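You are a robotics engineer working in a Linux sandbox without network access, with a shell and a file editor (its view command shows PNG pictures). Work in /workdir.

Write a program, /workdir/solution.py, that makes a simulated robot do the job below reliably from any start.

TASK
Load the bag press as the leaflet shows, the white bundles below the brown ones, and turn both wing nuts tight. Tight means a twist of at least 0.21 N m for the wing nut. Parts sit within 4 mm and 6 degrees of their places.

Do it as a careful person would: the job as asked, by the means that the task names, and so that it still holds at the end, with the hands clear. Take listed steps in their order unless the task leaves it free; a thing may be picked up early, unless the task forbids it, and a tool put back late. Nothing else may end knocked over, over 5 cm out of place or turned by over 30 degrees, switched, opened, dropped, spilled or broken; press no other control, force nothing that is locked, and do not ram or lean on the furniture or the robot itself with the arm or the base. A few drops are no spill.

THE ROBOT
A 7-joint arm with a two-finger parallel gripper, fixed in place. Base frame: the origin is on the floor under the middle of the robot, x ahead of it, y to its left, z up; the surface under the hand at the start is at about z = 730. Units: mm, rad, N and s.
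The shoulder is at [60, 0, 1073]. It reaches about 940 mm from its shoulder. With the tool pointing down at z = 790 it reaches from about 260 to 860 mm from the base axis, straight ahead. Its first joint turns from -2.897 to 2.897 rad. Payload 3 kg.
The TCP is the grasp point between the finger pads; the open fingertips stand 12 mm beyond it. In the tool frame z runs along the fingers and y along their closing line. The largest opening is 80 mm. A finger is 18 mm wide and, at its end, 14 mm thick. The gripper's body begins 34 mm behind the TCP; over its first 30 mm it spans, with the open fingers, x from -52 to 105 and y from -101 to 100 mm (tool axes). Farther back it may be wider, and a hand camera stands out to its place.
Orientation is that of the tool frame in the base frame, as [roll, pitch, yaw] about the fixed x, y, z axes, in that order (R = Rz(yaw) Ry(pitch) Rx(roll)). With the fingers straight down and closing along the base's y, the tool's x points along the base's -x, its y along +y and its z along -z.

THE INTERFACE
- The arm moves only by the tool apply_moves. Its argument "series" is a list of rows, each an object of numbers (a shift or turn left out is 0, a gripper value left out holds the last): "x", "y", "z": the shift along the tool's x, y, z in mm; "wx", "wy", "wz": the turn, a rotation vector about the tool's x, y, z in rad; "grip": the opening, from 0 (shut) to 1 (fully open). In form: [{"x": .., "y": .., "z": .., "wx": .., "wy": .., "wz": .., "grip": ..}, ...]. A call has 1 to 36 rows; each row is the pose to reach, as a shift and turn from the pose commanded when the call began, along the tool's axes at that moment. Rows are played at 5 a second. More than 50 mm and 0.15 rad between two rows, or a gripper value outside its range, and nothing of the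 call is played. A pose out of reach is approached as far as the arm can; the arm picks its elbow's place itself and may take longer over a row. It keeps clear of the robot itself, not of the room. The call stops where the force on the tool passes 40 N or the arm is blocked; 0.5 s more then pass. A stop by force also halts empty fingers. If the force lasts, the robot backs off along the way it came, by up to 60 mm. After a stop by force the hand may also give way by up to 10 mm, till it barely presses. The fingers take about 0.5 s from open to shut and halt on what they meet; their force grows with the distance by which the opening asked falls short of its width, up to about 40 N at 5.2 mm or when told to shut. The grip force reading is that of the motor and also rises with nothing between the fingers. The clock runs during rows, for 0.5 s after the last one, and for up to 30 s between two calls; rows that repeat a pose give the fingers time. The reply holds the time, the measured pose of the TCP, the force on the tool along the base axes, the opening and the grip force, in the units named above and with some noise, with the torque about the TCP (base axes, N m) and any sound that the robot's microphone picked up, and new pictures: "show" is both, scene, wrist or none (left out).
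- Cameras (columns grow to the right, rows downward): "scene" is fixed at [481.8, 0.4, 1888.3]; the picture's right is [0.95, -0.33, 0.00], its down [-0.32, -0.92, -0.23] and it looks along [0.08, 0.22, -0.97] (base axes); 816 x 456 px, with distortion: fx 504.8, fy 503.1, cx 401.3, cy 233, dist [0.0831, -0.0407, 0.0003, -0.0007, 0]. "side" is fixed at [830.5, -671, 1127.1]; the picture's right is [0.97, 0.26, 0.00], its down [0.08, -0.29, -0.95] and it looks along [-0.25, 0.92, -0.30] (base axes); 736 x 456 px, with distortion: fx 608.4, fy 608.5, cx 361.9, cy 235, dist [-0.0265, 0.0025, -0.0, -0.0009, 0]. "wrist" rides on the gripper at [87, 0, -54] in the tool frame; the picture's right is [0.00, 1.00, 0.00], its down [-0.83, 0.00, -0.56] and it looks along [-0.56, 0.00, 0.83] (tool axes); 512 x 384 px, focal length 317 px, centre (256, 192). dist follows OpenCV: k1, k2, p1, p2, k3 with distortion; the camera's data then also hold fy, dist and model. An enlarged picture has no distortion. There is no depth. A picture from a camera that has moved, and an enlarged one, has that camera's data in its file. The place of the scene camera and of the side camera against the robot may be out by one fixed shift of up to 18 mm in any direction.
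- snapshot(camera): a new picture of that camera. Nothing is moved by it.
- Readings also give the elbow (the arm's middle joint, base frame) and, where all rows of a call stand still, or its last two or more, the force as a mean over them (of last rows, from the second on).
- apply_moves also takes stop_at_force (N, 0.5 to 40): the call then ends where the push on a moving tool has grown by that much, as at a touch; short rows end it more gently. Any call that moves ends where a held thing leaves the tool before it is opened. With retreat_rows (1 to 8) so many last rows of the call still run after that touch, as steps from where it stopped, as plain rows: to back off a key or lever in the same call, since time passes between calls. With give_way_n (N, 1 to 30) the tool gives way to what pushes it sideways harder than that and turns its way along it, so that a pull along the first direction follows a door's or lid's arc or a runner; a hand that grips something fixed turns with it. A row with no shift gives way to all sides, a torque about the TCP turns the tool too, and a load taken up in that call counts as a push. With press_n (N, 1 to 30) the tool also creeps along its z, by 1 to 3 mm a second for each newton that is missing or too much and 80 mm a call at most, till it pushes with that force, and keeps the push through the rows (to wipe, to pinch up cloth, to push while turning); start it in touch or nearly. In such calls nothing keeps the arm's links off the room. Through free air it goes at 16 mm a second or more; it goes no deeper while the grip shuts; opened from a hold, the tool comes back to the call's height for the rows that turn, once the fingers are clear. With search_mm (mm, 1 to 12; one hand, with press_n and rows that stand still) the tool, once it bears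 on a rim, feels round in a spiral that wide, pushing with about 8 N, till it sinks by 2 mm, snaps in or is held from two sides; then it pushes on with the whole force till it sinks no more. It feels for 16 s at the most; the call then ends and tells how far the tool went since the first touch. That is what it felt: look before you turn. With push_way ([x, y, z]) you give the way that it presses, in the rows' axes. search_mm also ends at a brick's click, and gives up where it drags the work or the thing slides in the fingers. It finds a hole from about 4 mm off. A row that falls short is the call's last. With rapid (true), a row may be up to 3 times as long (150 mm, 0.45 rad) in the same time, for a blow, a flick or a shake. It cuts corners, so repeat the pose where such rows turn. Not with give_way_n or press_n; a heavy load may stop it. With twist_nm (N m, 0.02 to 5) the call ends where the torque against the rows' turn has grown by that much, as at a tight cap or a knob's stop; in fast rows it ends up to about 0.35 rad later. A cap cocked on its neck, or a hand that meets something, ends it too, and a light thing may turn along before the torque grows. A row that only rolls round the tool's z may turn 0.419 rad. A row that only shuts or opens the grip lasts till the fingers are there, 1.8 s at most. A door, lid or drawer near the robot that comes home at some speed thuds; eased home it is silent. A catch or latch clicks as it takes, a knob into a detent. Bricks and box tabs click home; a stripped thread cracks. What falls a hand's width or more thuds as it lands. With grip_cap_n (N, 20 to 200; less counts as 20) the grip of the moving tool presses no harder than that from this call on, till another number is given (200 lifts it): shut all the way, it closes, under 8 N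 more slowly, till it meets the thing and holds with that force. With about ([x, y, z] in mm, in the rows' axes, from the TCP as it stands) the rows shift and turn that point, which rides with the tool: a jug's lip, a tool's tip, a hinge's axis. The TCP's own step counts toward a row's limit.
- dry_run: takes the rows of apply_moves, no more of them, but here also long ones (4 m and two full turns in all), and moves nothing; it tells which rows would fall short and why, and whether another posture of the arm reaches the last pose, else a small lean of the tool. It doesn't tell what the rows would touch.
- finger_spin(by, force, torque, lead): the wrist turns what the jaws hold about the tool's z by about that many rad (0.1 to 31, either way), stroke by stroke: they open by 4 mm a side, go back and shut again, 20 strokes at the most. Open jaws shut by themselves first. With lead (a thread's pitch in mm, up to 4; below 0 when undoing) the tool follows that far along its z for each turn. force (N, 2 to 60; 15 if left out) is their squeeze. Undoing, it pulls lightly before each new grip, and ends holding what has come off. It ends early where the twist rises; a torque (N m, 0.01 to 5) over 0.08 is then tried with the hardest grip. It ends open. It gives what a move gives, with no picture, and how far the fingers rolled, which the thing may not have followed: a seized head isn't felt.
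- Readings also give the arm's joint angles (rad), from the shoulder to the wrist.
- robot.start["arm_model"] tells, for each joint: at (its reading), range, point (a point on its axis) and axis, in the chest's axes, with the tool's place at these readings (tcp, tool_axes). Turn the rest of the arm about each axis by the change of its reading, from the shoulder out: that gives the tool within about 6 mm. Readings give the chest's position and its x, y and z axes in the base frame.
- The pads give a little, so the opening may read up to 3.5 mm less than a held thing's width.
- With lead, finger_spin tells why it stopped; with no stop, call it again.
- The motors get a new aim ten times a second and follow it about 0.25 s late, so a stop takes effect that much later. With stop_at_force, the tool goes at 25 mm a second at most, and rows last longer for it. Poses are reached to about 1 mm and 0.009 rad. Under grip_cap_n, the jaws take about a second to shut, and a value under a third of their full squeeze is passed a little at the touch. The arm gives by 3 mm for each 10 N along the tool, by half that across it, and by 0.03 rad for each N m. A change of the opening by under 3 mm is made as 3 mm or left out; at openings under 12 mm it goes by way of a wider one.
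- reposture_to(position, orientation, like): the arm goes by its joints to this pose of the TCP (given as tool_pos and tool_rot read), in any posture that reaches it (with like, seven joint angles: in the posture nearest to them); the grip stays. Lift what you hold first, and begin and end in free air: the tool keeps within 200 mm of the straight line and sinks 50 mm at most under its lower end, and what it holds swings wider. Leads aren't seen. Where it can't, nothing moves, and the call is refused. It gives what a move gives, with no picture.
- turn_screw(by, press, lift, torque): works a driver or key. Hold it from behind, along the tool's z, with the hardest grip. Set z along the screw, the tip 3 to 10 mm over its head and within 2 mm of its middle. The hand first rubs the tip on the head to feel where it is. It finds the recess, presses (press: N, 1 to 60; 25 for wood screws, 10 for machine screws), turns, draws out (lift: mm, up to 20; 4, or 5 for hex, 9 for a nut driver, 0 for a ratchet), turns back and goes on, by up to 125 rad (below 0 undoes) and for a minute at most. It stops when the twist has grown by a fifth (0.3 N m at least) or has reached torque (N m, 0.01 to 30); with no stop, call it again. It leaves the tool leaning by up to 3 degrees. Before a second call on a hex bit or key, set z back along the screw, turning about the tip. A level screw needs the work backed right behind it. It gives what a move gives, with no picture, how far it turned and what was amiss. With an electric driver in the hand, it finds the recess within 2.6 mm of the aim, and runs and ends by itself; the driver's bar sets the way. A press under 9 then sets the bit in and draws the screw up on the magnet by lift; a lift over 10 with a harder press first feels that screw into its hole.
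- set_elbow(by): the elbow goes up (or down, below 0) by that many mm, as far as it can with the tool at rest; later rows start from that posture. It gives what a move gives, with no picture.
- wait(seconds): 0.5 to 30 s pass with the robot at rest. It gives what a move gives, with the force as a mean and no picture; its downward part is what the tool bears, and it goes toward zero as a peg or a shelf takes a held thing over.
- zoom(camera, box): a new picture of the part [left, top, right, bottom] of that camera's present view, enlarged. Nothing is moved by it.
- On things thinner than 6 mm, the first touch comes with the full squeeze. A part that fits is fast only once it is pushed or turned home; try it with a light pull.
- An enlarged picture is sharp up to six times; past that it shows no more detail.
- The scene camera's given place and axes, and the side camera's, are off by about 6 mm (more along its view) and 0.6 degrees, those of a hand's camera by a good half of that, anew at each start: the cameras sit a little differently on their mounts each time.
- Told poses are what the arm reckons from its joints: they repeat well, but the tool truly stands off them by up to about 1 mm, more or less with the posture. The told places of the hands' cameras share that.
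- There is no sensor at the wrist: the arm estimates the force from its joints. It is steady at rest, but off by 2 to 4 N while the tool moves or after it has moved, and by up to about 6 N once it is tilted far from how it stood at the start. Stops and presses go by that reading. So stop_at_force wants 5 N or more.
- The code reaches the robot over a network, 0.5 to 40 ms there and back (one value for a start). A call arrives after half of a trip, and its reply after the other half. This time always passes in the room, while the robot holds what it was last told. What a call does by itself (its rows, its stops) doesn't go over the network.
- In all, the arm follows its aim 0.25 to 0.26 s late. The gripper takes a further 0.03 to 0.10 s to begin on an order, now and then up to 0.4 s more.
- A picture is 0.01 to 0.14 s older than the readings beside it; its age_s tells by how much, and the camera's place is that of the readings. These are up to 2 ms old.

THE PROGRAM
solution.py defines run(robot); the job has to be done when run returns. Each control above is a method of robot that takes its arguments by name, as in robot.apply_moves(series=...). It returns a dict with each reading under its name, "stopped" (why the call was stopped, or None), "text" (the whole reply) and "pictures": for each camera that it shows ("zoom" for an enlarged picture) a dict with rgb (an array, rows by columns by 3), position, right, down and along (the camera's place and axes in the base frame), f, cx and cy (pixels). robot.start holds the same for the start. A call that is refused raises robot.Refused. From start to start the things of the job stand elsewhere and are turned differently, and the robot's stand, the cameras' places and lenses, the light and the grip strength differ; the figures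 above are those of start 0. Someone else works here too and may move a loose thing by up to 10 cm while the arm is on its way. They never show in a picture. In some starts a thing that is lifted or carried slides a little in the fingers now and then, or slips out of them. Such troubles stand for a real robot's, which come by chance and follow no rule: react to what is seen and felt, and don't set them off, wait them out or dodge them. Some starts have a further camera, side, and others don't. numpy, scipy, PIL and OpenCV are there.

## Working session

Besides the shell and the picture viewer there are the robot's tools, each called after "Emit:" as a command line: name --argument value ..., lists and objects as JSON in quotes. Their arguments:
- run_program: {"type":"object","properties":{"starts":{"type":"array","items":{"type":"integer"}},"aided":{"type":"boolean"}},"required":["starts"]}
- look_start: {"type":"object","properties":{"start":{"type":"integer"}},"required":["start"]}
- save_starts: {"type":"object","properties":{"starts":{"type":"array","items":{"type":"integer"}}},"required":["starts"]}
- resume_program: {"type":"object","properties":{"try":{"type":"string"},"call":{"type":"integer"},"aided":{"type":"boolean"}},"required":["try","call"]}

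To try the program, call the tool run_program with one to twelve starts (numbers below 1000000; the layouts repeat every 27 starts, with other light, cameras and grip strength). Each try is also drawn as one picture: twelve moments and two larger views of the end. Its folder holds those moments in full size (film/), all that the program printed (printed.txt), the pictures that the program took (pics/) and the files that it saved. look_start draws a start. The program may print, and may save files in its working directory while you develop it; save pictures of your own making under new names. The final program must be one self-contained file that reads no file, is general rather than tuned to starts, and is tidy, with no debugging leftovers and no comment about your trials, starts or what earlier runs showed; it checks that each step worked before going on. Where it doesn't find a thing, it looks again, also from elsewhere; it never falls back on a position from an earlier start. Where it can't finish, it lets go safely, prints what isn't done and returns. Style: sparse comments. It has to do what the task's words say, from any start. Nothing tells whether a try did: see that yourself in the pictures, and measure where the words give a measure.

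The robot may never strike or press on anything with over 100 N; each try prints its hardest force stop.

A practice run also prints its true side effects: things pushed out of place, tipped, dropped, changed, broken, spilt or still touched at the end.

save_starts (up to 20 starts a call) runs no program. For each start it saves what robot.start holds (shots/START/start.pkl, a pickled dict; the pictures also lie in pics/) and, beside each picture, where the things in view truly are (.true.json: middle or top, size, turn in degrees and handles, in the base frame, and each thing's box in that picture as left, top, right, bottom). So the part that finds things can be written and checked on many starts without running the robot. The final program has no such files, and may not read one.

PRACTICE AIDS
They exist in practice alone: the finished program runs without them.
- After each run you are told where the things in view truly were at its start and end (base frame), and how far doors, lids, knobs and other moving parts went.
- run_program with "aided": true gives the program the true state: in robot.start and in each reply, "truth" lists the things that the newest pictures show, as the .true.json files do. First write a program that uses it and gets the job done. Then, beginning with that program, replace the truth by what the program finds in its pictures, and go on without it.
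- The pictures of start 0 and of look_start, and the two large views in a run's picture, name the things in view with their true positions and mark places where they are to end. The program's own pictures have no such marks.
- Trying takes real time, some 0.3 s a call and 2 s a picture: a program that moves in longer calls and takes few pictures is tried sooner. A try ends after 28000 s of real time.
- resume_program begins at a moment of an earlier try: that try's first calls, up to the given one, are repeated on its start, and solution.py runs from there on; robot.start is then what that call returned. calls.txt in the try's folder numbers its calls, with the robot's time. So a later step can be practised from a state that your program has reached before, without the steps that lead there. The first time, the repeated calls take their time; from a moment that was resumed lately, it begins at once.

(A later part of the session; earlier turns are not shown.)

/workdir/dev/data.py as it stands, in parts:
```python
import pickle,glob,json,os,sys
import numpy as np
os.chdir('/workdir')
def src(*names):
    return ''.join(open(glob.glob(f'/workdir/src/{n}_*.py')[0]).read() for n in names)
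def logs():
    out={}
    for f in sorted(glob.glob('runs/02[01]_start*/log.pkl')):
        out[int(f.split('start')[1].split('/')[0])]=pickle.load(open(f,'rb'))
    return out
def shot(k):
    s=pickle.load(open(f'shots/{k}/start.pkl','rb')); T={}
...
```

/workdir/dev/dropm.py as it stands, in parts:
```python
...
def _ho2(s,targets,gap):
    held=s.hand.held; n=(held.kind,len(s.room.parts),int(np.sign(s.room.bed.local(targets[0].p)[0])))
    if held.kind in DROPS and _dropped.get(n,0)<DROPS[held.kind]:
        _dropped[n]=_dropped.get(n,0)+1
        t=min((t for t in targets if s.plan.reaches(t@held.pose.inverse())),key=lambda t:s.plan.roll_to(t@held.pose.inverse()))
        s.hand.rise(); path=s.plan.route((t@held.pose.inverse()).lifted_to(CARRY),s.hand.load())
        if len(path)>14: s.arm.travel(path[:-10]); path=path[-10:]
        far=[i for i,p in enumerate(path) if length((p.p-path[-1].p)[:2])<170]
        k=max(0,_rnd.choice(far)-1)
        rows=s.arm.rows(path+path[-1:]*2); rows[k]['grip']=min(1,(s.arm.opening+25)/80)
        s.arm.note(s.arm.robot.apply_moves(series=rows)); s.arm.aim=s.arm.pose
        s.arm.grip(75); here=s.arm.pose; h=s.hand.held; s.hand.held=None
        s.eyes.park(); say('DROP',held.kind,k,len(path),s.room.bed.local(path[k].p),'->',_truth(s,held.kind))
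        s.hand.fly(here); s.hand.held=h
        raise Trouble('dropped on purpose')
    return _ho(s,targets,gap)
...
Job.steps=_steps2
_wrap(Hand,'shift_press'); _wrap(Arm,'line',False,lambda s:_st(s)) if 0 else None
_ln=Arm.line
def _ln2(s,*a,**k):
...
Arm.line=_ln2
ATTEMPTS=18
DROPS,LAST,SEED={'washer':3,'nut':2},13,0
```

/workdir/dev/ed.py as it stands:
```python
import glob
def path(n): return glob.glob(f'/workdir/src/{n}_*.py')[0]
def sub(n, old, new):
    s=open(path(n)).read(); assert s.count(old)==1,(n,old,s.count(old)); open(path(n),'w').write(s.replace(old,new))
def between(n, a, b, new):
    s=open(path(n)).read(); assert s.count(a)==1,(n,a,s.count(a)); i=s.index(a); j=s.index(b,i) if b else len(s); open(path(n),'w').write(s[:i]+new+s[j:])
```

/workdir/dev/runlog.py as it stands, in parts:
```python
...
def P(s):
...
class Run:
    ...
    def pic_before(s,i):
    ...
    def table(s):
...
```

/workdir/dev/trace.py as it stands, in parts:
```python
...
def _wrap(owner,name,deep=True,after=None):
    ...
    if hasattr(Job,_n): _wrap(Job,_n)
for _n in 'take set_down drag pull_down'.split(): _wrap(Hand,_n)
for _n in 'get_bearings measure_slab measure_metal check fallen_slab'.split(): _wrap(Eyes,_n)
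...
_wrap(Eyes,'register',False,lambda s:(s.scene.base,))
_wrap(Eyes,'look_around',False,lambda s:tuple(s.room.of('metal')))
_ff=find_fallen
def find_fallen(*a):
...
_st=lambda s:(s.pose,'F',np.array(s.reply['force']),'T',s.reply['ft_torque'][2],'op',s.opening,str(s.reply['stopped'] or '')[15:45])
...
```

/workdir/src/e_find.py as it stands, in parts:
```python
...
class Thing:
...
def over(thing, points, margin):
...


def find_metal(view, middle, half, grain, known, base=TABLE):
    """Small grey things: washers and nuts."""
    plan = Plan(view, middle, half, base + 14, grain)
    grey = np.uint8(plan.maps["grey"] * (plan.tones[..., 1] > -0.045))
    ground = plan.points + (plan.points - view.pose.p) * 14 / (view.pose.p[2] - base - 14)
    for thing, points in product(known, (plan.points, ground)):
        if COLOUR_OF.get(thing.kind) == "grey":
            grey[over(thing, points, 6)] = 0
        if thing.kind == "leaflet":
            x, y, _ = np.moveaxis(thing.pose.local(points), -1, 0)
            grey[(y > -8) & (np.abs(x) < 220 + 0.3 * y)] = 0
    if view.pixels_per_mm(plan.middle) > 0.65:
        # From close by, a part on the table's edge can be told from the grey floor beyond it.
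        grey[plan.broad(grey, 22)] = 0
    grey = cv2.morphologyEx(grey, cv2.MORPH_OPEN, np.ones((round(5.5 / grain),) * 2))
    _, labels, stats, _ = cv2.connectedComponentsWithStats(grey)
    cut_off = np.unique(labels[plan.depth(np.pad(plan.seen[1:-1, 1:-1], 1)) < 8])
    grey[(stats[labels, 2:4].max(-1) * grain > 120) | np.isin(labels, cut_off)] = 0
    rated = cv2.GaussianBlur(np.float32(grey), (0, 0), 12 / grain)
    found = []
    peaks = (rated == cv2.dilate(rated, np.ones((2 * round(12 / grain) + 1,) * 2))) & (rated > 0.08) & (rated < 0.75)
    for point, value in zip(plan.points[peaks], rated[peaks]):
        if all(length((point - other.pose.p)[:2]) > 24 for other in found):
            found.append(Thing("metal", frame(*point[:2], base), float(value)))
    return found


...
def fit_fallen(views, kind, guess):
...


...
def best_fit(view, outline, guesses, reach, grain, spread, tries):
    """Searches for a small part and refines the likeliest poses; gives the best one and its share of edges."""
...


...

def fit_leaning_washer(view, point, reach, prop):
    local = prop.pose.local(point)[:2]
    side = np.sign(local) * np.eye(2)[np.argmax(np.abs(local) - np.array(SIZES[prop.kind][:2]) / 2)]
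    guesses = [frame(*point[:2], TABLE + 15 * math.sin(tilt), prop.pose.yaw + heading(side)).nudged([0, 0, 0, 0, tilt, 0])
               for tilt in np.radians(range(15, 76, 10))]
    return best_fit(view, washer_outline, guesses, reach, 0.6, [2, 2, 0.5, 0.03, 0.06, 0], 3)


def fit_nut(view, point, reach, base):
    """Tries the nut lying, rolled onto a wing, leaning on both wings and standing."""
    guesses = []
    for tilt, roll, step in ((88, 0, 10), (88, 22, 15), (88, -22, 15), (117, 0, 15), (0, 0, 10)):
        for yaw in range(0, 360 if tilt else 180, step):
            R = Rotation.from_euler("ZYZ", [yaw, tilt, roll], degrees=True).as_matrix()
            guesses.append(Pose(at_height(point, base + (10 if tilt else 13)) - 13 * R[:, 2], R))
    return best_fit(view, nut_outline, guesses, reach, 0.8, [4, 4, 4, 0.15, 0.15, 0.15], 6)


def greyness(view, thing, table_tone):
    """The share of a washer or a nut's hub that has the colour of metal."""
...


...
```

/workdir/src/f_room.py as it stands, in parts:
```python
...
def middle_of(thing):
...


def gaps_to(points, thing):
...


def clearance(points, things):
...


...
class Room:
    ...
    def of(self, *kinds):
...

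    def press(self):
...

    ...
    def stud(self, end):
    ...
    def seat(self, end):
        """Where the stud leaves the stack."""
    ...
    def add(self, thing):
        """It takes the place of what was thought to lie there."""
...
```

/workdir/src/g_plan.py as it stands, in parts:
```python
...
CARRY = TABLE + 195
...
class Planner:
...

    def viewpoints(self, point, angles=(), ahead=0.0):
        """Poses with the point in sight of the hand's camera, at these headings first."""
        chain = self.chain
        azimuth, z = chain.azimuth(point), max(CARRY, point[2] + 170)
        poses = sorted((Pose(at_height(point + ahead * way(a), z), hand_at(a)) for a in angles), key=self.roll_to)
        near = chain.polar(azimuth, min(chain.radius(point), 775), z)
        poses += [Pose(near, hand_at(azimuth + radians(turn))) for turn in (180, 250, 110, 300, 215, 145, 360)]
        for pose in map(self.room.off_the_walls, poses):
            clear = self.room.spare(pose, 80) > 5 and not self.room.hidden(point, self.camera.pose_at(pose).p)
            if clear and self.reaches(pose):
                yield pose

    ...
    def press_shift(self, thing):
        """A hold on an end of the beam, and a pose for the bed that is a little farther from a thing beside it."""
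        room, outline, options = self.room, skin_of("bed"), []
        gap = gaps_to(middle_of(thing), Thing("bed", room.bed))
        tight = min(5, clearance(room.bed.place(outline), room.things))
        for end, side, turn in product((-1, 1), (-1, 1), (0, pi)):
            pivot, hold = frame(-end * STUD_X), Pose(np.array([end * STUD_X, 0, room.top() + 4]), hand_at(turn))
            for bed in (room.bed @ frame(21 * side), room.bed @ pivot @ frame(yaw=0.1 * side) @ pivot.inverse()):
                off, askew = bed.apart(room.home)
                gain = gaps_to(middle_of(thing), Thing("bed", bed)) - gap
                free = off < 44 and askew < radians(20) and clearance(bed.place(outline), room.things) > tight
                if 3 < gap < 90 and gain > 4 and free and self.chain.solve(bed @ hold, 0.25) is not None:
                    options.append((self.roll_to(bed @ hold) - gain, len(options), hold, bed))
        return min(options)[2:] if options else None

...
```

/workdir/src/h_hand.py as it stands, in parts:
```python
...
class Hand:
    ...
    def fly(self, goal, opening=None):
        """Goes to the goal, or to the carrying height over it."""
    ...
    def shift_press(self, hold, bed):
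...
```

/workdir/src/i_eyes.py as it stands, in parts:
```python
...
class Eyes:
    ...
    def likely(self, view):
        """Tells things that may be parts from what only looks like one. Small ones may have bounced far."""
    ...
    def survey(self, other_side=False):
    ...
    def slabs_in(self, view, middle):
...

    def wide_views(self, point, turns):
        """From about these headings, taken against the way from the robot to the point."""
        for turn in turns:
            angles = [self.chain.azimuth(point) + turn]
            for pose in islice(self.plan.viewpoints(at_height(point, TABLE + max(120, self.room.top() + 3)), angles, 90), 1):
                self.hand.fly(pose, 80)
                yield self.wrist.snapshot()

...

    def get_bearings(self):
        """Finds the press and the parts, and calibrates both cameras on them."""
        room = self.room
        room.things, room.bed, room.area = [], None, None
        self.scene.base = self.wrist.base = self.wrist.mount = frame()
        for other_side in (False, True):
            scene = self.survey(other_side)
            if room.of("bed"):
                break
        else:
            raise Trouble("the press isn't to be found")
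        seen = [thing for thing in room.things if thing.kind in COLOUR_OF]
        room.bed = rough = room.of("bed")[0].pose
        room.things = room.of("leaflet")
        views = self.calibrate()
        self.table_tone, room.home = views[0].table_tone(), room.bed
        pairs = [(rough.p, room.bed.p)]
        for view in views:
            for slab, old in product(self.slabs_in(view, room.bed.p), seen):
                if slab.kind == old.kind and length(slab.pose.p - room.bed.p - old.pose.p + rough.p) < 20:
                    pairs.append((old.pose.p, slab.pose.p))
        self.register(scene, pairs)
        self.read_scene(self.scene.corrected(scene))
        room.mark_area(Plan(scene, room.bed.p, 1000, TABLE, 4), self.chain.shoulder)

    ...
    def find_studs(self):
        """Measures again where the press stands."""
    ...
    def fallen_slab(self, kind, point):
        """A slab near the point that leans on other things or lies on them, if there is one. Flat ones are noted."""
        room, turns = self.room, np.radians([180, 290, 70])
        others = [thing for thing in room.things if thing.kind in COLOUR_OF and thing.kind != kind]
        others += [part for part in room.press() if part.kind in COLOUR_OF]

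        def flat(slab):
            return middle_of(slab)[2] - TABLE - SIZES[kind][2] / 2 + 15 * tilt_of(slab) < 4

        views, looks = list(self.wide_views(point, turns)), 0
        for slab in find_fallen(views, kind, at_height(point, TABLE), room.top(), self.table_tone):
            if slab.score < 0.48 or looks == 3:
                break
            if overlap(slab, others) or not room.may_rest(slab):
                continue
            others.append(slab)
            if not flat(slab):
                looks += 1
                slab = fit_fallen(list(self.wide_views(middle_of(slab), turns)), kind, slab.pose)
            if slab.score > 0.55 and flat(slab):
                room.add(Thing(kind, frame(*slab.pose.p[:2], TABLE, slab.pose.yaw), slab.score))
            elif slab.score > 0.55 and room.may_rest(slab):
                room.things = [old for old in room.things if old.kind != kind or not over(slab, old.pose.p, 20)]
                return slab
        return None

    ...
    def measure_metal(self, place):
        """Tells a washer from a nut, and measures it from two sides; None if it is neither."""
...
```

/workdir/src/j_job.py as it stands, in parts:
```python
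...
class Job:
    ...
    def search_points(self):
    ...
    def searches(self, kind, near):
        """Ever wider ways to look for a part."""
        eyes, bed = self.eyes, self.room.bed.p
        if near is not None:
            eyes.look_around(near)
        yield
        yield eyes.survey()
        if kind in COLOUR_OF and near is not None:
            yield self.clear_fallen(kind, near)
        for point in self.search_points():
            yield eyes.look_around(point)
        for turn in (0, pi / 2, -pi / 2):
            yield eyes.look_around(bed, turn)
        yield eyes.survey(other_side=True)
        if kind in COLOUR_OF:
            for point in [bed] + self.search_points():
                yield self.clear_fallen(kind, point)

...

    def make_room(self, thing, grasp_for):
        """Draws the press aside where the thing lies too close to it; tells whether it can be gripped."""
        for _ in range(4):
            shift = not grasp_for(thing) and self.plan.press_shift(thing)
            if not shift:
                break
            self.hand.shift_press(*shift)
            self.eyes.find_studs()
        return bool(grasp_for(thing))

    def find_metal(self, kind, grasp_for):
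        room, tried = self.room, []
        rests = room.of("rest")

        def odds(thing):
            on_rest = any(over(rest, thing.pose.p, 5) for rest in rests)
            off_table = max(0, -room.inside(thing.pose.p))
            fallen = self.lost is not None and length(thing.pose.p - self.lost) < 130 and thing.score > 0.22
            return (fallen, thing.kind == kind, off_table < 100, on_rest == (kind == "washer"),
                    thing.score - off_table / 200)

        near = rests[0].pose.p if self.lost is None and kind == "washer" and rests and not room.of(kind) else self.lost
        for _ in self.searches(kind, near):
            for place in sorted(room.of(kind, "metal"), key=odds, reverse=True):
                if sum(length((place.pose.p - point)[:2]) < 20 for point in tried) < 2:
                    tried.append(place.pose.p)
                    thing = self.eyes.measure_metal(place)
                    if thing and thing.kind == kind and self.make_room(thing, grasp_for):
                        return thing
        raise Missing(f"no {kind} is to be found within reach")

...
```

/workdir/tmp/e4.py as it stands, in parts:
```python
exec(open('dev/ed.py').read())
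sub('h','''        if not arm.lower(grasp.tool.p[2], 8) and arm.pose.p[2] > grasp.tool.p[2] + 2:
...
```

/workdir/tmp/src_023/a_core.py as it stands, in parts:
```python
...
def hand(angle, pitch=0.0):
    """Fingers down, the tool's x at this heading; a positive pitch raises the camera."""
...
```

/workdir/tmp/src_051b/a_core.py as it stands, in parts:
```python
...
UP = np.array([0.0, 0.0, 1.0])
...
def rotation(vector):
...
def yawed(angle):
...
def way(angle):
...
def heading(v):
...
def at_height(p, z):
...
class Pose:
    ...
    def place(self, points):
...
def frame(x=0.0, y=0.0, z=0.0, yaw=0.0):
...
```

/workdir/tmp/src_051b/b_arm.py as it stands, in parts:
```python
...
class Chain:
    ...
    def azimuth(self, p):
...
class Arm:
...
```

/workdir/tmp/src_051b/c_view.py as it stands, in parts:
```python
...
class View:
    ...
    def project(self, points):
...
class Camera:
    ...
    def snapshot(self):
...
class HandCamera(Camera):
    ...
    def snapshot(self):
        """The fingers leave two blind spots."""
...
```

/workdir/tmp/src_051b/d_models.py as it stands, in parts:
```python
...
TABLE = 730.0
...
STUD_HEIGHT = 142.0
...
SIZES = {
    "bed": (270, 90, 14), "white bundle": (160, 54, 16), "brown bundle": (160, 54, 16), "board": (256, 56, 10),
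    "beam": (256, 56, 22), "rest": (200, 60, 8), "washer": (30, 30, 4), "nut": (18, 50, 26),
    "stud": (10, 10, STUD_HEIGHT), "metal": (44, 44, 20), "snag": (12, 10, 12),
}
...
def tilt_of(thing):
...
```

```bash
cd /workdir && cat > tmp/e5.py <<'E'
exec(open('dev/ed.py').read())
sub('g','''    def viewpoints(self, point, angles=(), ahead=0.0):''','''    def viewpoints(self, point, angles=(), ahead=0.0, z=None):''')
sub('g','''chain.azimuth(point), max(CARRY, point[2] + 170)''','''chain.azimuth(point), z or max(CARRY, point[2] + 170)''')
between('i','    def wide_views(self','    def get_bearings','''    def wide_view(self, point, angle, ahead):
        """Yields one, if there is a place to take it from."""
        for pose in islice(self.plan.viewpoints(point, [angle], ahead, TABLE + 290), 1):
            self.hand.fly(pose, 80)
            yield self.wrist.snapshot()

    def wide_views(self, point, turns):
        """From about these headings, taken against the way from the robot to the point."""
        point = at_height(point, TABLE + STUD_HEIGHT + 25)
        return [view for turn in turns for view in self.wide_view(point, self.chain.azimuth(point) + turn, 90)]

    def note_things(self, view, point):
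        room = self.room
        for slab in self.slabs_in(view, point):
            room.add(slab)
        metal = find_metal(view, point, 300, 1.25, room.things + room.press())
        for beam in (part for part in room.press() if part.kind == "beam"):
            on_top = find_metal(view, beam.pose.p, 150, 1.25, [], room.seat(0)[2])
            metal += [thing for thing in on_top if over(beam, thing.pose.p, 0)]
        studs = view.project([room.stud(-1), room.stud(1)])
        for thing in filter(self.likely(view), metal):
            apart = np.linalg.norm(studs - view.project(middle_of(thing)), axis=1).min() > 20
            if apart and clearance(middle_of(thing), room.of("washer", "nut")) > 8:
                room.add(thing)

    def look_around(self, point):
        for view in self.wide_views(point, [pi]):
            self.note_things(view, point)

    def look_beside_press(self, side):
        """The side is a heading in the bed's frame."""
        point = self.room.bed.place(way(side) * [160, 70, 0] + 10 * UP)
        for view in self.wide_view(point, self.room.bed.yaw + side, 50):
            self.note_things(view, point)

''')
sub('i','views, looks = list(self.wide_views(point, turns)), 0','views, looks = self.wide_views(point, turns), 0')
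sub('i','fit_fallen(list(self.wide_views(middle_of(slab), turns)), kind','fit_fallen(self.wide_views(middle_of(slab), turns), kind')
between('j','''        for point in self.search_points():
            yield eyes.look_around(point)''','''        yield eyes.survey(other_side=True)''','''        for side in (0.5 * pi, -0.5 * pi, 0, pi):
            yield eyes.look_beside_press(side)
        for point in [bed] + self.search_points():
            yield eyes.look_around(point)
''')
sub('j','''                    if thing and thing.kind == kind and self.make_room(thing, grasp_for):
                        return thing
''','''                    if thing and thing.kind == kind and (thing := self.within_grasp(thing, grasp_for)):
                        return thing
''')
between('j','    def make_room(self','    def find_metal','''    def within_grasp(self, thing, grasp_for):
        """The thing, if it can be gripped. Where it lies too close to the press, that is first drawn aside."""
        kind = thing.kind
        for _ in range(6):
            if grasp_for(thing):
                return thing
            shift = self.plan.press_shift(thing)
            if not shift:
                break
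            self.hand.shift_press(*shift)
            self.eyes.find_studs()
            thing = self.eyes.measure_metal(thing)
            if not thing or thing.kind != kind:
                break
        return None

''')
sub('g','askew < radians(20)','askew < radians(24)')
between('e','def fit_leaning_washer','def fit_nut','''def fit_leaning_washer(view, point, reach, prop):
    local = prop.pose.local(point)[:2]
    side = np.sign(local) * np.eye(2)[np.argmax(np.abs(local) - np.array(SIZES[prop.kind][:2]) / 2)]
    outward = yawed(prop.pose.yaw + heading(side))
    guesses = [Pose(at_height(point, TABLE + 15 * math.sin(tilt)), outward @ rotation([0, tilt, 0]))
               for tilt in np.radians(range(15, 76, 10))]
    return best_fit(view, washer_outline, guesses, reach, 0.6, [2, 2, 0.5, 0.03, 0.06, 0], 3)


''')
E
python3 tmp/e5.py; cat > tmp/t24.py <<'E'
exec(open('dev/runlog.py').read())
import sys,time
def run(name,only=None):
    r=Run(name); bed=None; rest=None
    for i,l in enumerate(r.lines):
        if l.startswith('= find_studs'): bed=Thing('bed',P(re.findall(r'<([^>]*)>',l)[-1]))
        m=re.findall(r'rest<([^>]*)>',l)
        if m: rest=Thing('rest',P(m[-1]))
        if l.startswith('= identify') and bed:
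            m=re.findall(r'(\w+)<([^>]*)>([\d.]+)',l); place=Thing(m[0][0],P(m[0][1])); pt=middle_of(place)
            v=r.view(r.pic_before(i))
            for prop in (bed,rest):
                if prop and gaps_to(pt,prop)<30:
                    t=time.time(); pose,s=fit_leaning_washer(v,pt,25,prop); th=Thing('washer',pose)
                    if s>0.55 and (len(m)<2 or s-0.15>float(m[1][2])-0.05): print(name,r.pic_before(i),prop.kind,prop.pose.local(middle_of(th)).round(),'tilt %.0f s %.2f grey %.2f'%(math.degrees(tilt_of(th)),s,greyness(v,th,r.table())),'old',m[1][::2] if len(m)>1 else None)
for n in sys.argv[1:]: run(n)
E
python3 tmp/t24.py $(cd runs; ls -d 052_*) 2>&1 | awk '{k=$1" "$3" "$4" "$5" "$6} c[k]++<2' | head -40
```

```text
052_start1082 396 bed [-38. -65.  14.] tilt 71 s 0.84 grey 0.00 old ('washer', '0.50')
052_start1082 872 bed [ 62. -63.  15.] tilt 73 s 0.84 grey 0.00 old ('washer', '0.58')
052_start1087 534 bed [-29. -63.  15.] tilt 72 s 0.84 grey 0.00 old ('washer', '0.53')
052_start1088 613 bed [-22. -64.  15.] tilt 71 s 0.83 grey 0.00 old ('washer', '0.55')
052_start1095 684 bed [ 9. 54. 10.] tilt 34 s 0.96 grey 1.00 old ('nut', '0.48')
052_start1095 763 bed [ 9. 54. 10.] tilt 34 s 0.94 grey 1.00 old ('nut', '0.46')
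052_start1095 794 bed [ 8. 54. 10.] tilt 34 s 0.95 grey 1.00 old ('nut', '0.48')
052_start1099 676 bed [ 81. -53.  10.] tilt 36 s 0.93 grey 1.00 old ('nut', '0.49')
052_start1099 750 bed [ 81. -53.  10.] tilt 36 s 0.95 grey 1.00 old ('nut', '0.48')
052_start1099 866 bed [ 81. -54.  10.] tilt 36 s 0.94 grey 1.00 old ('nut', '0.48')
052_start1107 407 bed [-15. -71.  14.] tilt 68 s 0.83 grey 0.00 old None
052_start1107 486 bed [-23. -70.  14.] tilt 69 s 0.84 grey 0.00 old None
052_start1107 520 bed [-13. -70.  14.] tilt 69 s 0.83 grey 0.00 old None
052_start1107 592 bed [-12. -70.  14.] tilt 69 s 0.83 grey 0.00 old None
```

```bash
cd /workdir && sed -i 's/range(15, 76, 10)/range(15, 56, 10)/' src/e_find.py && python3 - <<'E'
s=open('/workdir/dev/dropm.py').read()
s=s.replace("if held.kind in DROPS and _dropped","if held.kind in DROPS and n[2]>0 and _dropped")
s=s.replace("<170]","<(150 if held.kind=='washer' else 260)]")
s=s.replace("s.hand.fly(here); s.hand.held=h","s.hand.fly(here); s.hand.held=h; s.room.home=s.room.bed")
s=s.replace("{'washer':3,'nut':2},13,0","{'washer':2,'nut':4},13,1").replace("ATTEMPTS=18","ATTEMPTS=17")
s=s.replace("_wrap(Hand,'shift_press'); _wrap(Arm,'line',False,lambda s:_st(s)) if 0 else None\n","")
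s=s.replace("_ln=Arm.line","_ln=Arm.line")
open('/workdir/dev/dropm.py','w').write(s)
s=open('/workdir/dev/trace.py').read()
s=s.replace("'take set_down drag pull_down'","'take set_down drag pull_down shift_press'")
s=s.replace("_wrap(Eyes,'look_around',False,lambda s:tuple(s.room.of('metal')))","_wrap(Eyes,'look_around',False,lambda s:tuple(s.room.of('metal')))\n_wrap(Eyes,'look_beside_press',False,lambda s:tuple(s.room.of('metal')))")
open('/workdir/dev/trace.py','w').write(s)
E
dev/build.sh dev/dropm.py; python3 dev/lint.py
```

```text
2500 solution.py
unused {'run', '_', '__matmul__'}
undefined set()
blank runs []
```

Emit:
run_program --starts '[1095,1084,1087,1088,1090,1099,1107,1082]' --aided true

```text
start 1095: the program ran to its end; ended at 1305 s after 869 calls; force stops 1, the hardest at 40 N; side effects: none; picture: runs/053_start1095/film.png
truly, at the start (base frame, mm): press bed middle [309.0, 385.0, 801.0], turned -136.0 degrees; white bag bundle middle [149.0, 473.0, 738.0], turned 41.0 degrees; press board middle [600.0, 257.0, 735.0], turned 57.0 degrees; white bag bundle middle [378.0, 177.0, 738.0], turned -71.0 degrees; press board middle [653.0, 114.0, 735.0], turned 28.0 degrees; brown bag bundle middle [215.0, 428.0, 738.0], turned 46.0 degrees; press board middle [732.0, 19.0, 735.0], turned 40.0 degrees; brown bag bundle middle [48.0, 570.0, 738.0], turned -23.0 degrees; press beam middle [363.0, 662.0, 741.0], turned 132.0 degrees; washer middle [258.0, 587.0, 748.0], turned -43.0 degrees; washer middle [298.0, 550.0, 748.0], turned -43.0 degrees; wing nut middle [154.0, 637.0, 739.0], turned -86.0 degrees; wing nut middle [97.0, 714.0, 739.0], turned -74.0 degrees
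truly, at the end (base frame, mm): press bed middle [309.0, 385.0, 801.0], turned -136.0 degrees; white bag bundle middle [309.0, 385.0, 778.0], turned 44.0 degrees; press board middle [308.0, 385.0, 765.0], turned 44.0 degrees; white bag bundle middle [310.0, 386.0, 752.0], turned -136.0 degrees; press board middle [308.0, 384.0, 791.0], turned 44.0 degrees; brown bag bundle middle [309.0, 385.0, 830.0], turned 44.0 degrees; press board middle [309.0, 386.0, 817.0], turned 44.0 degrees; brown bag bundle middle [309.0, 385.0, 804.0], turned -135.0 degrees; press beam middle [310.0, 385.0, 849.0], turned 44.0 degrees; washer middle [287.0, 562.0, 745.0], turned 142.0 degrees; washer middle [231.0, 310.0, 862.0], turned -43.0 degrees; wing nut middle [154.0, 637.0, 739.0], turned -86.0 degrees; wing nut middle [97.0, 714.0, 739.0], turned -74.0 degrees
Stopped at washer 2: no washer is to be found within reach. Not done: washer 2, wing nut 1, wing nut 2.
calls 868 troubles: hold_over the board slipped out | put_washer dropped on purpose | put_washer no washer is to be found within reach | put_washer no washer is to be found within reach | put_washer no washer is to be found within reach | put_washer no washer is to be found within reach

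start 1084: the program ran to its end; ended at 2026 s after 1504 calls; force stops 0; side effects: none; picture: runs/053_start1084/film.png
truly, at the start (base frame, mm): press bed middle [371.0, 371.0, 801.0], turned -45.0 degrees; white bag bundle middle [96.0, 529.0, 738.0], turned 51.0 degrees; press board middle [464.0, 191.0, 735.0], turned 45.0 degrees; white bag bundle middle [326.0, 237.0, 738.0], turned -79.0 degrees; press board middle [595.0, 179.0, 735.0], turned 40.0 degrees; brown bag bundle middle [184.0, 453.0, 738.0], turned 48.0 degrees; press board middle [638.0, 69.0, 735.0], turned -135.0 degrees; brown bag bundle middle [-49.0, 607.0, 738.0], turned -24.0 degrees; press beam middle [446.0, 575.0, 741.0], turned 128.0 degrees; washer middle [209.0, 631.0, 748.0], turned -49.0 degrees; washer middle [245.0, 589.0, 748.0], turned -49.0 degrees; wing nut middle [294.0, 745.0, 739.0], turned -12.0 degrees; wing nut middle [374.0, 507.0, 739.0], turned 158.0 degrees; washer rest middle [196.0, 646.0, 738.0], turned -49.0 degrees
truly, at the end (base frame, mm): press bed middle [389.0, 353.0, 801.0], turned -44.0 degrees; white bag bundle middle [388.0, 353.0, 778.0], turned -44.0 degrees; press board middle [389.0, 352.0, 791.0], turned -44.0 degrees; white bag bundle middle [387.0, 354.0, 752.0], turned -45.0 degrees; press board middle [390.0, 353.0, 765.0], turned 136.0 degrees; brown bag bundle middle [390.0, 352.0, 804.0], turned -45.0 degrees; press board middle [390.0, 352.0, 816.0], turned -44.0 degrees; brown bag bundle middle [390.0, 351.0, 829.0], turned -44.0 degrees; press beam middle [390.0, 352.0, 848.0], turned 136.0 degrees; washer middle [280.0, 494.0, 732.0], turned -60.0 degrees; washer middle [467.0, 277.0, 861.0], turned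 -83.0 degrees; wing nut middle [294.0, 745.0, 739.0], turned -12.0 degrees; wing nut middle [374.0, 507.0, 739.0], turned 158.0 degrees
Stopped at washer 2: no washer is to be found within reach. Not done: washer 2, wing nut 1, wing nut 2.
calls 1503 troubles: hold_over the board slipped out | pull_down the fingers found nothing to press on | put_washer dropped on purpose | find_studs the studs aren't to be seen | find_studs the studs aren't to be seen | find_studs the studs aren't to be seen | find_studs the studs aren't to be seen | find_studs the studs aren't to be seen | find_studs the studs aren't to be seen | find_studs the studs aren't to be seen | find_studs the studs aren't to be seen | find_studs the studs aren't to be seen | put_washer no w

start 1087: the program ran to its end; ended at 1545 s after 995 calls; force stops 0; side effects: none; picture: runs/053_start1087/film.png
truly, at the start (base frame, mm): press bed middle [543.0, -52.0, 801.0], turned -83.0 degrees; white bag bundle middle [459.0, 240.0, 738.0], turned 1.0 degrees; press board middle [511.0, -251.0, 735.0], turned 2.0 degrees; white bag bundle middle [403.0, -46.0, 738.0], turned 96.0 degrees; press board middle [486.0, -334.0, 735.0], turned 1.0 degrees; brown bag bundle middle [486.0, 163.0, 738.0], turned -3.0 degrees; press board middle [602.0, -463.0, 735.0], turned 174.0 degrees; brown bag bundle middle [428.0, 320.0, 738.0], turned 4.0 degrees; press beam middle [665.0, -13.0, 741.0], turned 87.0 degrees; washer middle [637.0, 238.0, 748.0], turned -95.0 degrees; washer middle [632.0, 183.0, 748.0], turned -95.0 degrees; wing nut middle [548.0, 391.0, 739.0], turned -92.0 degrees; wing nut middle [389.0, 408.0, 739.0], turned 41.0 degrees
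truly, at the end (base frame, mm): press bed middle [546.0, -68.0, 801.0], turned -82.0 degrees; white bag bundle middle [545.0, -68.0, 778.0], turned -82.0 degrees; press board middle [546.0, -68.0, 817.0], turned 98.0 degrees; white bag bundle middle [546.0, -68.0, 752.0], turned 98.0 degrees; press board middle [546.0, -69.0, 765.0], turned 97.0 degrees; brown bag bundle middle [545.0, -67.0, 830.0], turned -83.0 degrees; press board middle [546.0, -68.0, 791.0], turned -82.0 degrees; brown bag bundle middle [546.0, -68.0, 804.0], turned -82.0 degrees; press beam middle [546.0, -70.0, 848.0], turned 98.0 degrees; washer middle [560.0, -176.0, 861.0], turned -139.0 degrees; washer middle [532.0, 38.0, 861.0], turned -115.0 degrees; wing nut middle [560.0, -175.0, 877.0], turned 58.0 degrees; wing nut middle [531.0, 39.0, 877.0], turned -99.0 degrees
calls 994 troubles: check the board isn't where it was | put_washer dropped on purpose | put_washer dropped on purpose | start_nut dropped on purpose | start_nut dropped on purpose | start_nut dropped on purpose | start_nut dropped on purpose | find_studs the studs aren't to be seen

start 1088: the program ran to its end; ended at 1238 s after 854 calls; force stops 0; side effects: none; picture: runs/053_start1088/film.png
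truly, at the start (base frame, mm): press bed middle [402.0, 346.0, 801.0], turned -53.0 degrees; white bag bundle middle [137.0, 477.0, 738.0], turned 57.0 degrees; press board middle [529.0, 165.0, 735.0], turned 41.0 degrees; white bag bundle middle [292.0, 284.0, 738.0], turned -36.0 degrees; press board middle [686.0, 162.0, 735.0], turned 45.0 degrees; brown bag bundle middle [215.0, 428.0, 738.0], turned 46.0 degrees; press board middle [682.0, 33.0, 735.0], turned 53.0 degrees; brown bag bundle middle [62.0, 680.0, 738.0], turned -86.0 degrees; press beam middle [527.0, 454.0, 741.0], turned -34.0 degrees; washer middle [272.0, 583.0, 748.0], turned -45.0 degrees; washer middle [311.0, 545.0, 748.0], turned -45.0 degrees; wing nut middle [382.0, 543.0, 739.0], turned 132.0 degrees; wing nut middle [342.0, 729.0, 739.0], turned -107.0 degrees; washer rest middle [258.0, 598.0, 738.0], turned -45.0 degrees
truly, at the end (base frame, mm): 
Stopped at washer 2: no washer is to be found within reach. Not done: washer 2, wing nut 1, wing nut 2.
calls 853 troubles: put_washer dropped on purpose | put_washer dropped on purpose | put_washer no washer is to be found within reach | put_washer no washer is to be found within reach | put_washer no washer is to be found within reach

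start 1090: the program ran to its end; ended at 1515 s after 1030 calls; force stops 0; side effects: none; picture: runs/053_start1090/film.png
truly, at the start (base frame, mm): press bed middle [488.0, 410.0, 801.0], turned -49.0 degrees; white bag bundle middle [269.0, 600.0, 738.0], turned 44.0 degrees; press board middle [659.0, 289.0, 735.0], turned 42.0 degrees; white bag bundle middle [375.0, 355.0, 738.0], turned 136.0 degrees; press board middle [675.0, 194.0, 735.0], turned 45.0 degrees; brown bag bundle middle [257.0, 478.0, 738.0], turned 47.0 degrees; press board middle [769.0, 23.0, 735.0], turned -77.0 degrees; brown bag bundle middle [98.0, 640.0, 738.0], turned -95.0 degrees; press beam middle [567.0, 496.0, 741.0], turned -47.0 degrees; washer middle [401.0, 690.0, 748.0], turned -51.0 degrees; washer middle [435.0, 647.0, 748.0], turned -51.0 degrees; wing nut middle [232.0, 701.0, 739.0], turned 175.0 degrees; wing nut middle [581.0, 600.0, 739.0], turned 67.0 degrees
truly, at the end (base frame, mm): press bed middle [507.0, 388.0, 801.0], turned -49.0 degrees; white bag bundle middle [508.0, 388.0, 778.0], turned -49.0 degrees; press board middle [506.0, 389.0, 791.0], turned 131.0 degrees; white bag bundle middle [507.0, 388.0, 752.0], turned 132.0 degrees; press board middle [506.0, 389.0, 765.0], turned 131.0 degrees; brown bag bundle middle [507.0, 389.0, 803.0], turned -48.0 degrees; press board middle [507.0, 389.0, 816.0], turned -49.0 degrees; brown bag bundle middle [507.0, 390.0, 829.0], turned 131.0 degrees; press beam middle [508.0, 387.0, 848.0], turned -48.0 degrees; washer middle [402.0, 529.0, 732.0], turned 100.0 degrees; washer middle [579.0, 307.0, 861.0], turned -81.0 degrees; wing nut middle [232.0, 701.0, 739.0], turned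 175.0 degrees; wing nut middle [581.0, 600.0, 739.0], turned 67.0 degrees
Stopped at washer 2: no washer is to be found within reach. Not done: washer 2, wing nut 1, wing nut 2.
calls 1029 troubles: put_washer dropped on purpose | put_washer no washer is to be found within reach | put_washer no washer is to be found within reach | put_washer no washer is to be found within reach | put_washer no washer is to be found within reach

start 1099: the program ran to its end; ended at 1643 s after 1114 calls; force stops 0; side effects: none; picture: runs/053_start1099/film.png
truly, at the start (base frame, mm): press bed middle [426.0, 294.0, 801.0], turned -30.0 degrees; white bag bundle middle [167.0, 477.0, 738.0], turned 40.0 degrees; press board middle [602.0, 190.0, 735.0], turned 51.0 degrees; white bag bundle middle [311.0, 209.0, 738.0], turned -54.0 degrees; press board middle [683.0, 117.0, 735.0], turned 42.0 degrees; brown bag bundle middle [224.0, 391.0, 738.0], turned 62.0 degrees; press board middle [700.0, -17.0, 735.0], turned -145.0 degrees; brown bag bundle middle [107.0, 610.0, 738.0], turned -40.0 degrees; press beam middle [520.0, 423.0, 741.0], turned 119.0 degrees; washer middle [299.0, 562.0, 748.0], turned -50.0 degrees; washer middle [334.0, 520.0, 748.0], turned -50.0 degrees; wing nut middle [48.0, 506.0, 739.0], turned 148.0 degrees; wing nut middle [406.0, 603.0, 739.0], turned 77.0 degrees; washer rest middle [286.0, 578.0, 738.0], turned -50.0 degrees; leaflet middle [611.0, 634.0, 863.0], turned -42.0 degrees
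truly, at the end (base frame, mm): press bed middle [426.0, 294.0, 801.0], turned -30.0 degrees; white bag bundle middle [425.0, 296.0, 778.0], turned -30.0 degrees; press board middle [426.0, 294.0, 765.0], turned 150.0 degrees; white bag bundle middle [425.0, 295.0, 752.0], turned -31.0 degrees; press board middle [426.0, 294.0, 817.0], turned 150.0 degrees; brown bag bundle middle [426.0, 294.0, 830.0], turned -31.0 degrees; press board middle [426.0, 295.0, 791.0], turned -30.0 degrees; brown bag bundle middle [426.0, 295.0, 804.0], turned -30.0 degrees; press beam middle [426.0, 295.0, 849.0], turned 150.0 degrees; washer middle [333.0, 350.0, 862.0], turned -76.0 degrees; washer middle [519.0, 240.0, 862.0], turned -80.0 degrees; wing nut middle [182.0, 546.0, 743.0], turned 25.0 degrees; wing nut middle [519.0, 240.0, 877.0], turned -76.0 degrees
Stopped at wing nut 2: no nut is to be found within reach. Not done: wing nut 2.
calls 1113 troubles: check the board isn't where it was | put_washer dropped on purpose | put_washer dropped on purpose | start_nut dropped on purpose | start_nut dropped on purpose | stand_nut no nut is to be found within reach | stand_nut no nut is to be found within reach | stand_nut no nut is to be found within reach

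start 1107: the program ran to its end; ended at 1631 s after 1063 calls; force stops 0; side effects: none; picture: runs/053_start1107/film.png
truly, at the start (base frame, mm): press bed middle [448.0, 343.0, 801.0], turned -42.0 degrees; white bag bundle middle [210.0, 414.0, 738.0], turned -60.0 degrees; press board middle [599.0, 179.0, 735.0], turned 45.0 degrees; white bag bundle middle [403.0, 207.0, 738.0], turned 147.0 degrees; press board middle [676.0, 137.0, 735.0], turned 46.0 degrees; brown bag bundle middle [490.0, 693.0, 738.0], turned 166.0 degrees; press board middle [841.0, 8.0, 735.0], turned -173.0 degrees; brown bag bundle middle [120.0, 546.0, 738.0], turned 57.0 degrees; press beam middle [679.0, 422.0, 741.0], turned -56.0 degrees; washer middle [316.0, 605.0, 748.0], turned -40.0 degrees; washer middle [359.0, 570.0, 748.0], turned -40.0 degrees; wing nut middle [453.0, 500.0, 739.0], turned 19.0 degrees; wing nut middle [375.0, 798.0, 739.0], turned 161.0 degrees
truly, at the end (base frame, mm): press bed middle [484.0, 310.0, 801.0], turned -41.0 degrees; white bag bundle middle [484.0, 312.0, 778.0], turned -41.0 degrees; press board middle [484.0, 312.0, 765.0], turned 139.0 degrees; white bag bundle middle [485.0, 310.0, 752.0], turned 139.0 degrees; press board middle [485.0, 310.0, 791.0], turned 139.0 degrees; brown bag bundle middle [483.0, 311.0, 830.0], turned 139.0 degrees; press board middle [484.0, 311.0, 817.0], turned 140.0 degrees; brown bag bundle middle [484.0, 311.0, 804.0], turned -41.0 degrees; press beam middle [485.0, 309.0, 849.0], turned -41.0 degrees; washer middle [402.0, 381.0, 862.0], turned -158.0 degrees; washer middle [566.0, 240.0, 862.0], turned -67.0 degrees; wing nut middle [566.0, 239.0, 877.0], turned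 -75.0 degrees; wing nut middle [403.0, 381.0, 877.0], turned -57.0 degrees
calls 1062 troubles: put_washer dropped on purpose | put_washer dropped on purpose | set_down something is in the way where the nut was to go | start_nut dropped on purpose | start_nut dropped on purpose | start_nut dropped on purpose | start_nut dropped on purpose

start 1082: the program ran to its end; ended at 3295 s after 2123 calls; force stops 0; side effects: none; picture: runs/053_start1082/film.png
truly, at the start (base frame, mm): press bed middle [459.0, 467.0, 801.0], turned -43.0 degrees; white bag bundle middle [134.0, 604.0, 738.0], turned 39.0 degrees; press board middle [597.0, 320.0, 735.0], turned 39.0 degrees; white bag bundle middle [333.0, 388.0, 738.0], turned -41.0 degrees; press board middle [637.0, 232.0, 735.0], turned 43.0 degrees; brown bag bundle middle [243.0, 579.0, 738.0], turned 54.0 degrees; press board middle [780.0, 109.0, 735.0], turned -107.0 degrees; brown bag bundle middle [26.0, 708.0, 738.0], turned -172.0 degrees; press beam middle [515.0, 577.0, 741.0], turned -51.0 degrees; washer middle [306.0, 725.0, 748.0], turned -43.0 degrees; washer middle [346.0, 688.0, 748.0], turned -43.0 degrees; wing nut middle [154.0, 756.0, 739.0], turned 161.0 degrees; wing nut middle [413.0, 768.0, 739.0], turned -152.0 degrees
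truly, at the end (base frame, mm): press bed middle [462.0, 465.0, 801.0], turned -43.0 degrees; white bag bundle middle [462.0, 465.0, 778.0], turned -43.0 degrees; press board middle [463.0, 465.0, 817.0], turned 137.0 degrees; white bag bundle middle [463.0, 465.0, 752.0], turned -43.0 degrees; press board middle [462.0, 466.0, 765.0], turned 137.0 degrees; brown bag bundle middle [463.0, 464.0, 804.0], turned -42.0 degrees; press board middle [463.0, 465.0, 791.0], turned -43.0 degrees; brown bag bundle middle [463.0, 465.0, 830.0], turned 137.0 degrees; press beam middle [462.0, 464.0, 849.0], turned -43.0 degrees; washer middle [383.0, 538.0, 862.0], turned 176.0 degrees; washer middle [541.0, 391.0, 862.0], turned -73.0 degrees; wing nut middle [349.0, 565.0, 740.0], turned 136.0 degrees; wing nut middle [540.0, 391.0, 877.0], turned -65.0 degrees
Stopped at wing nut 2: no nut is to be found within reach. Not done: wing nut 2.
calls 2122 troubles: hold_over the board slipped out | move_slab the beam slipped out | put_washer dropped on purpose | put_washer dropped on purpose | hold_over the nut slipped out | start_nut dropped on purpose | stand_nut no nut is to be found within reach | stand_nut no nut is to be found within reach | stand_nut no nut is to be found within reach | stand_nut no nut is to be found within reach
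```

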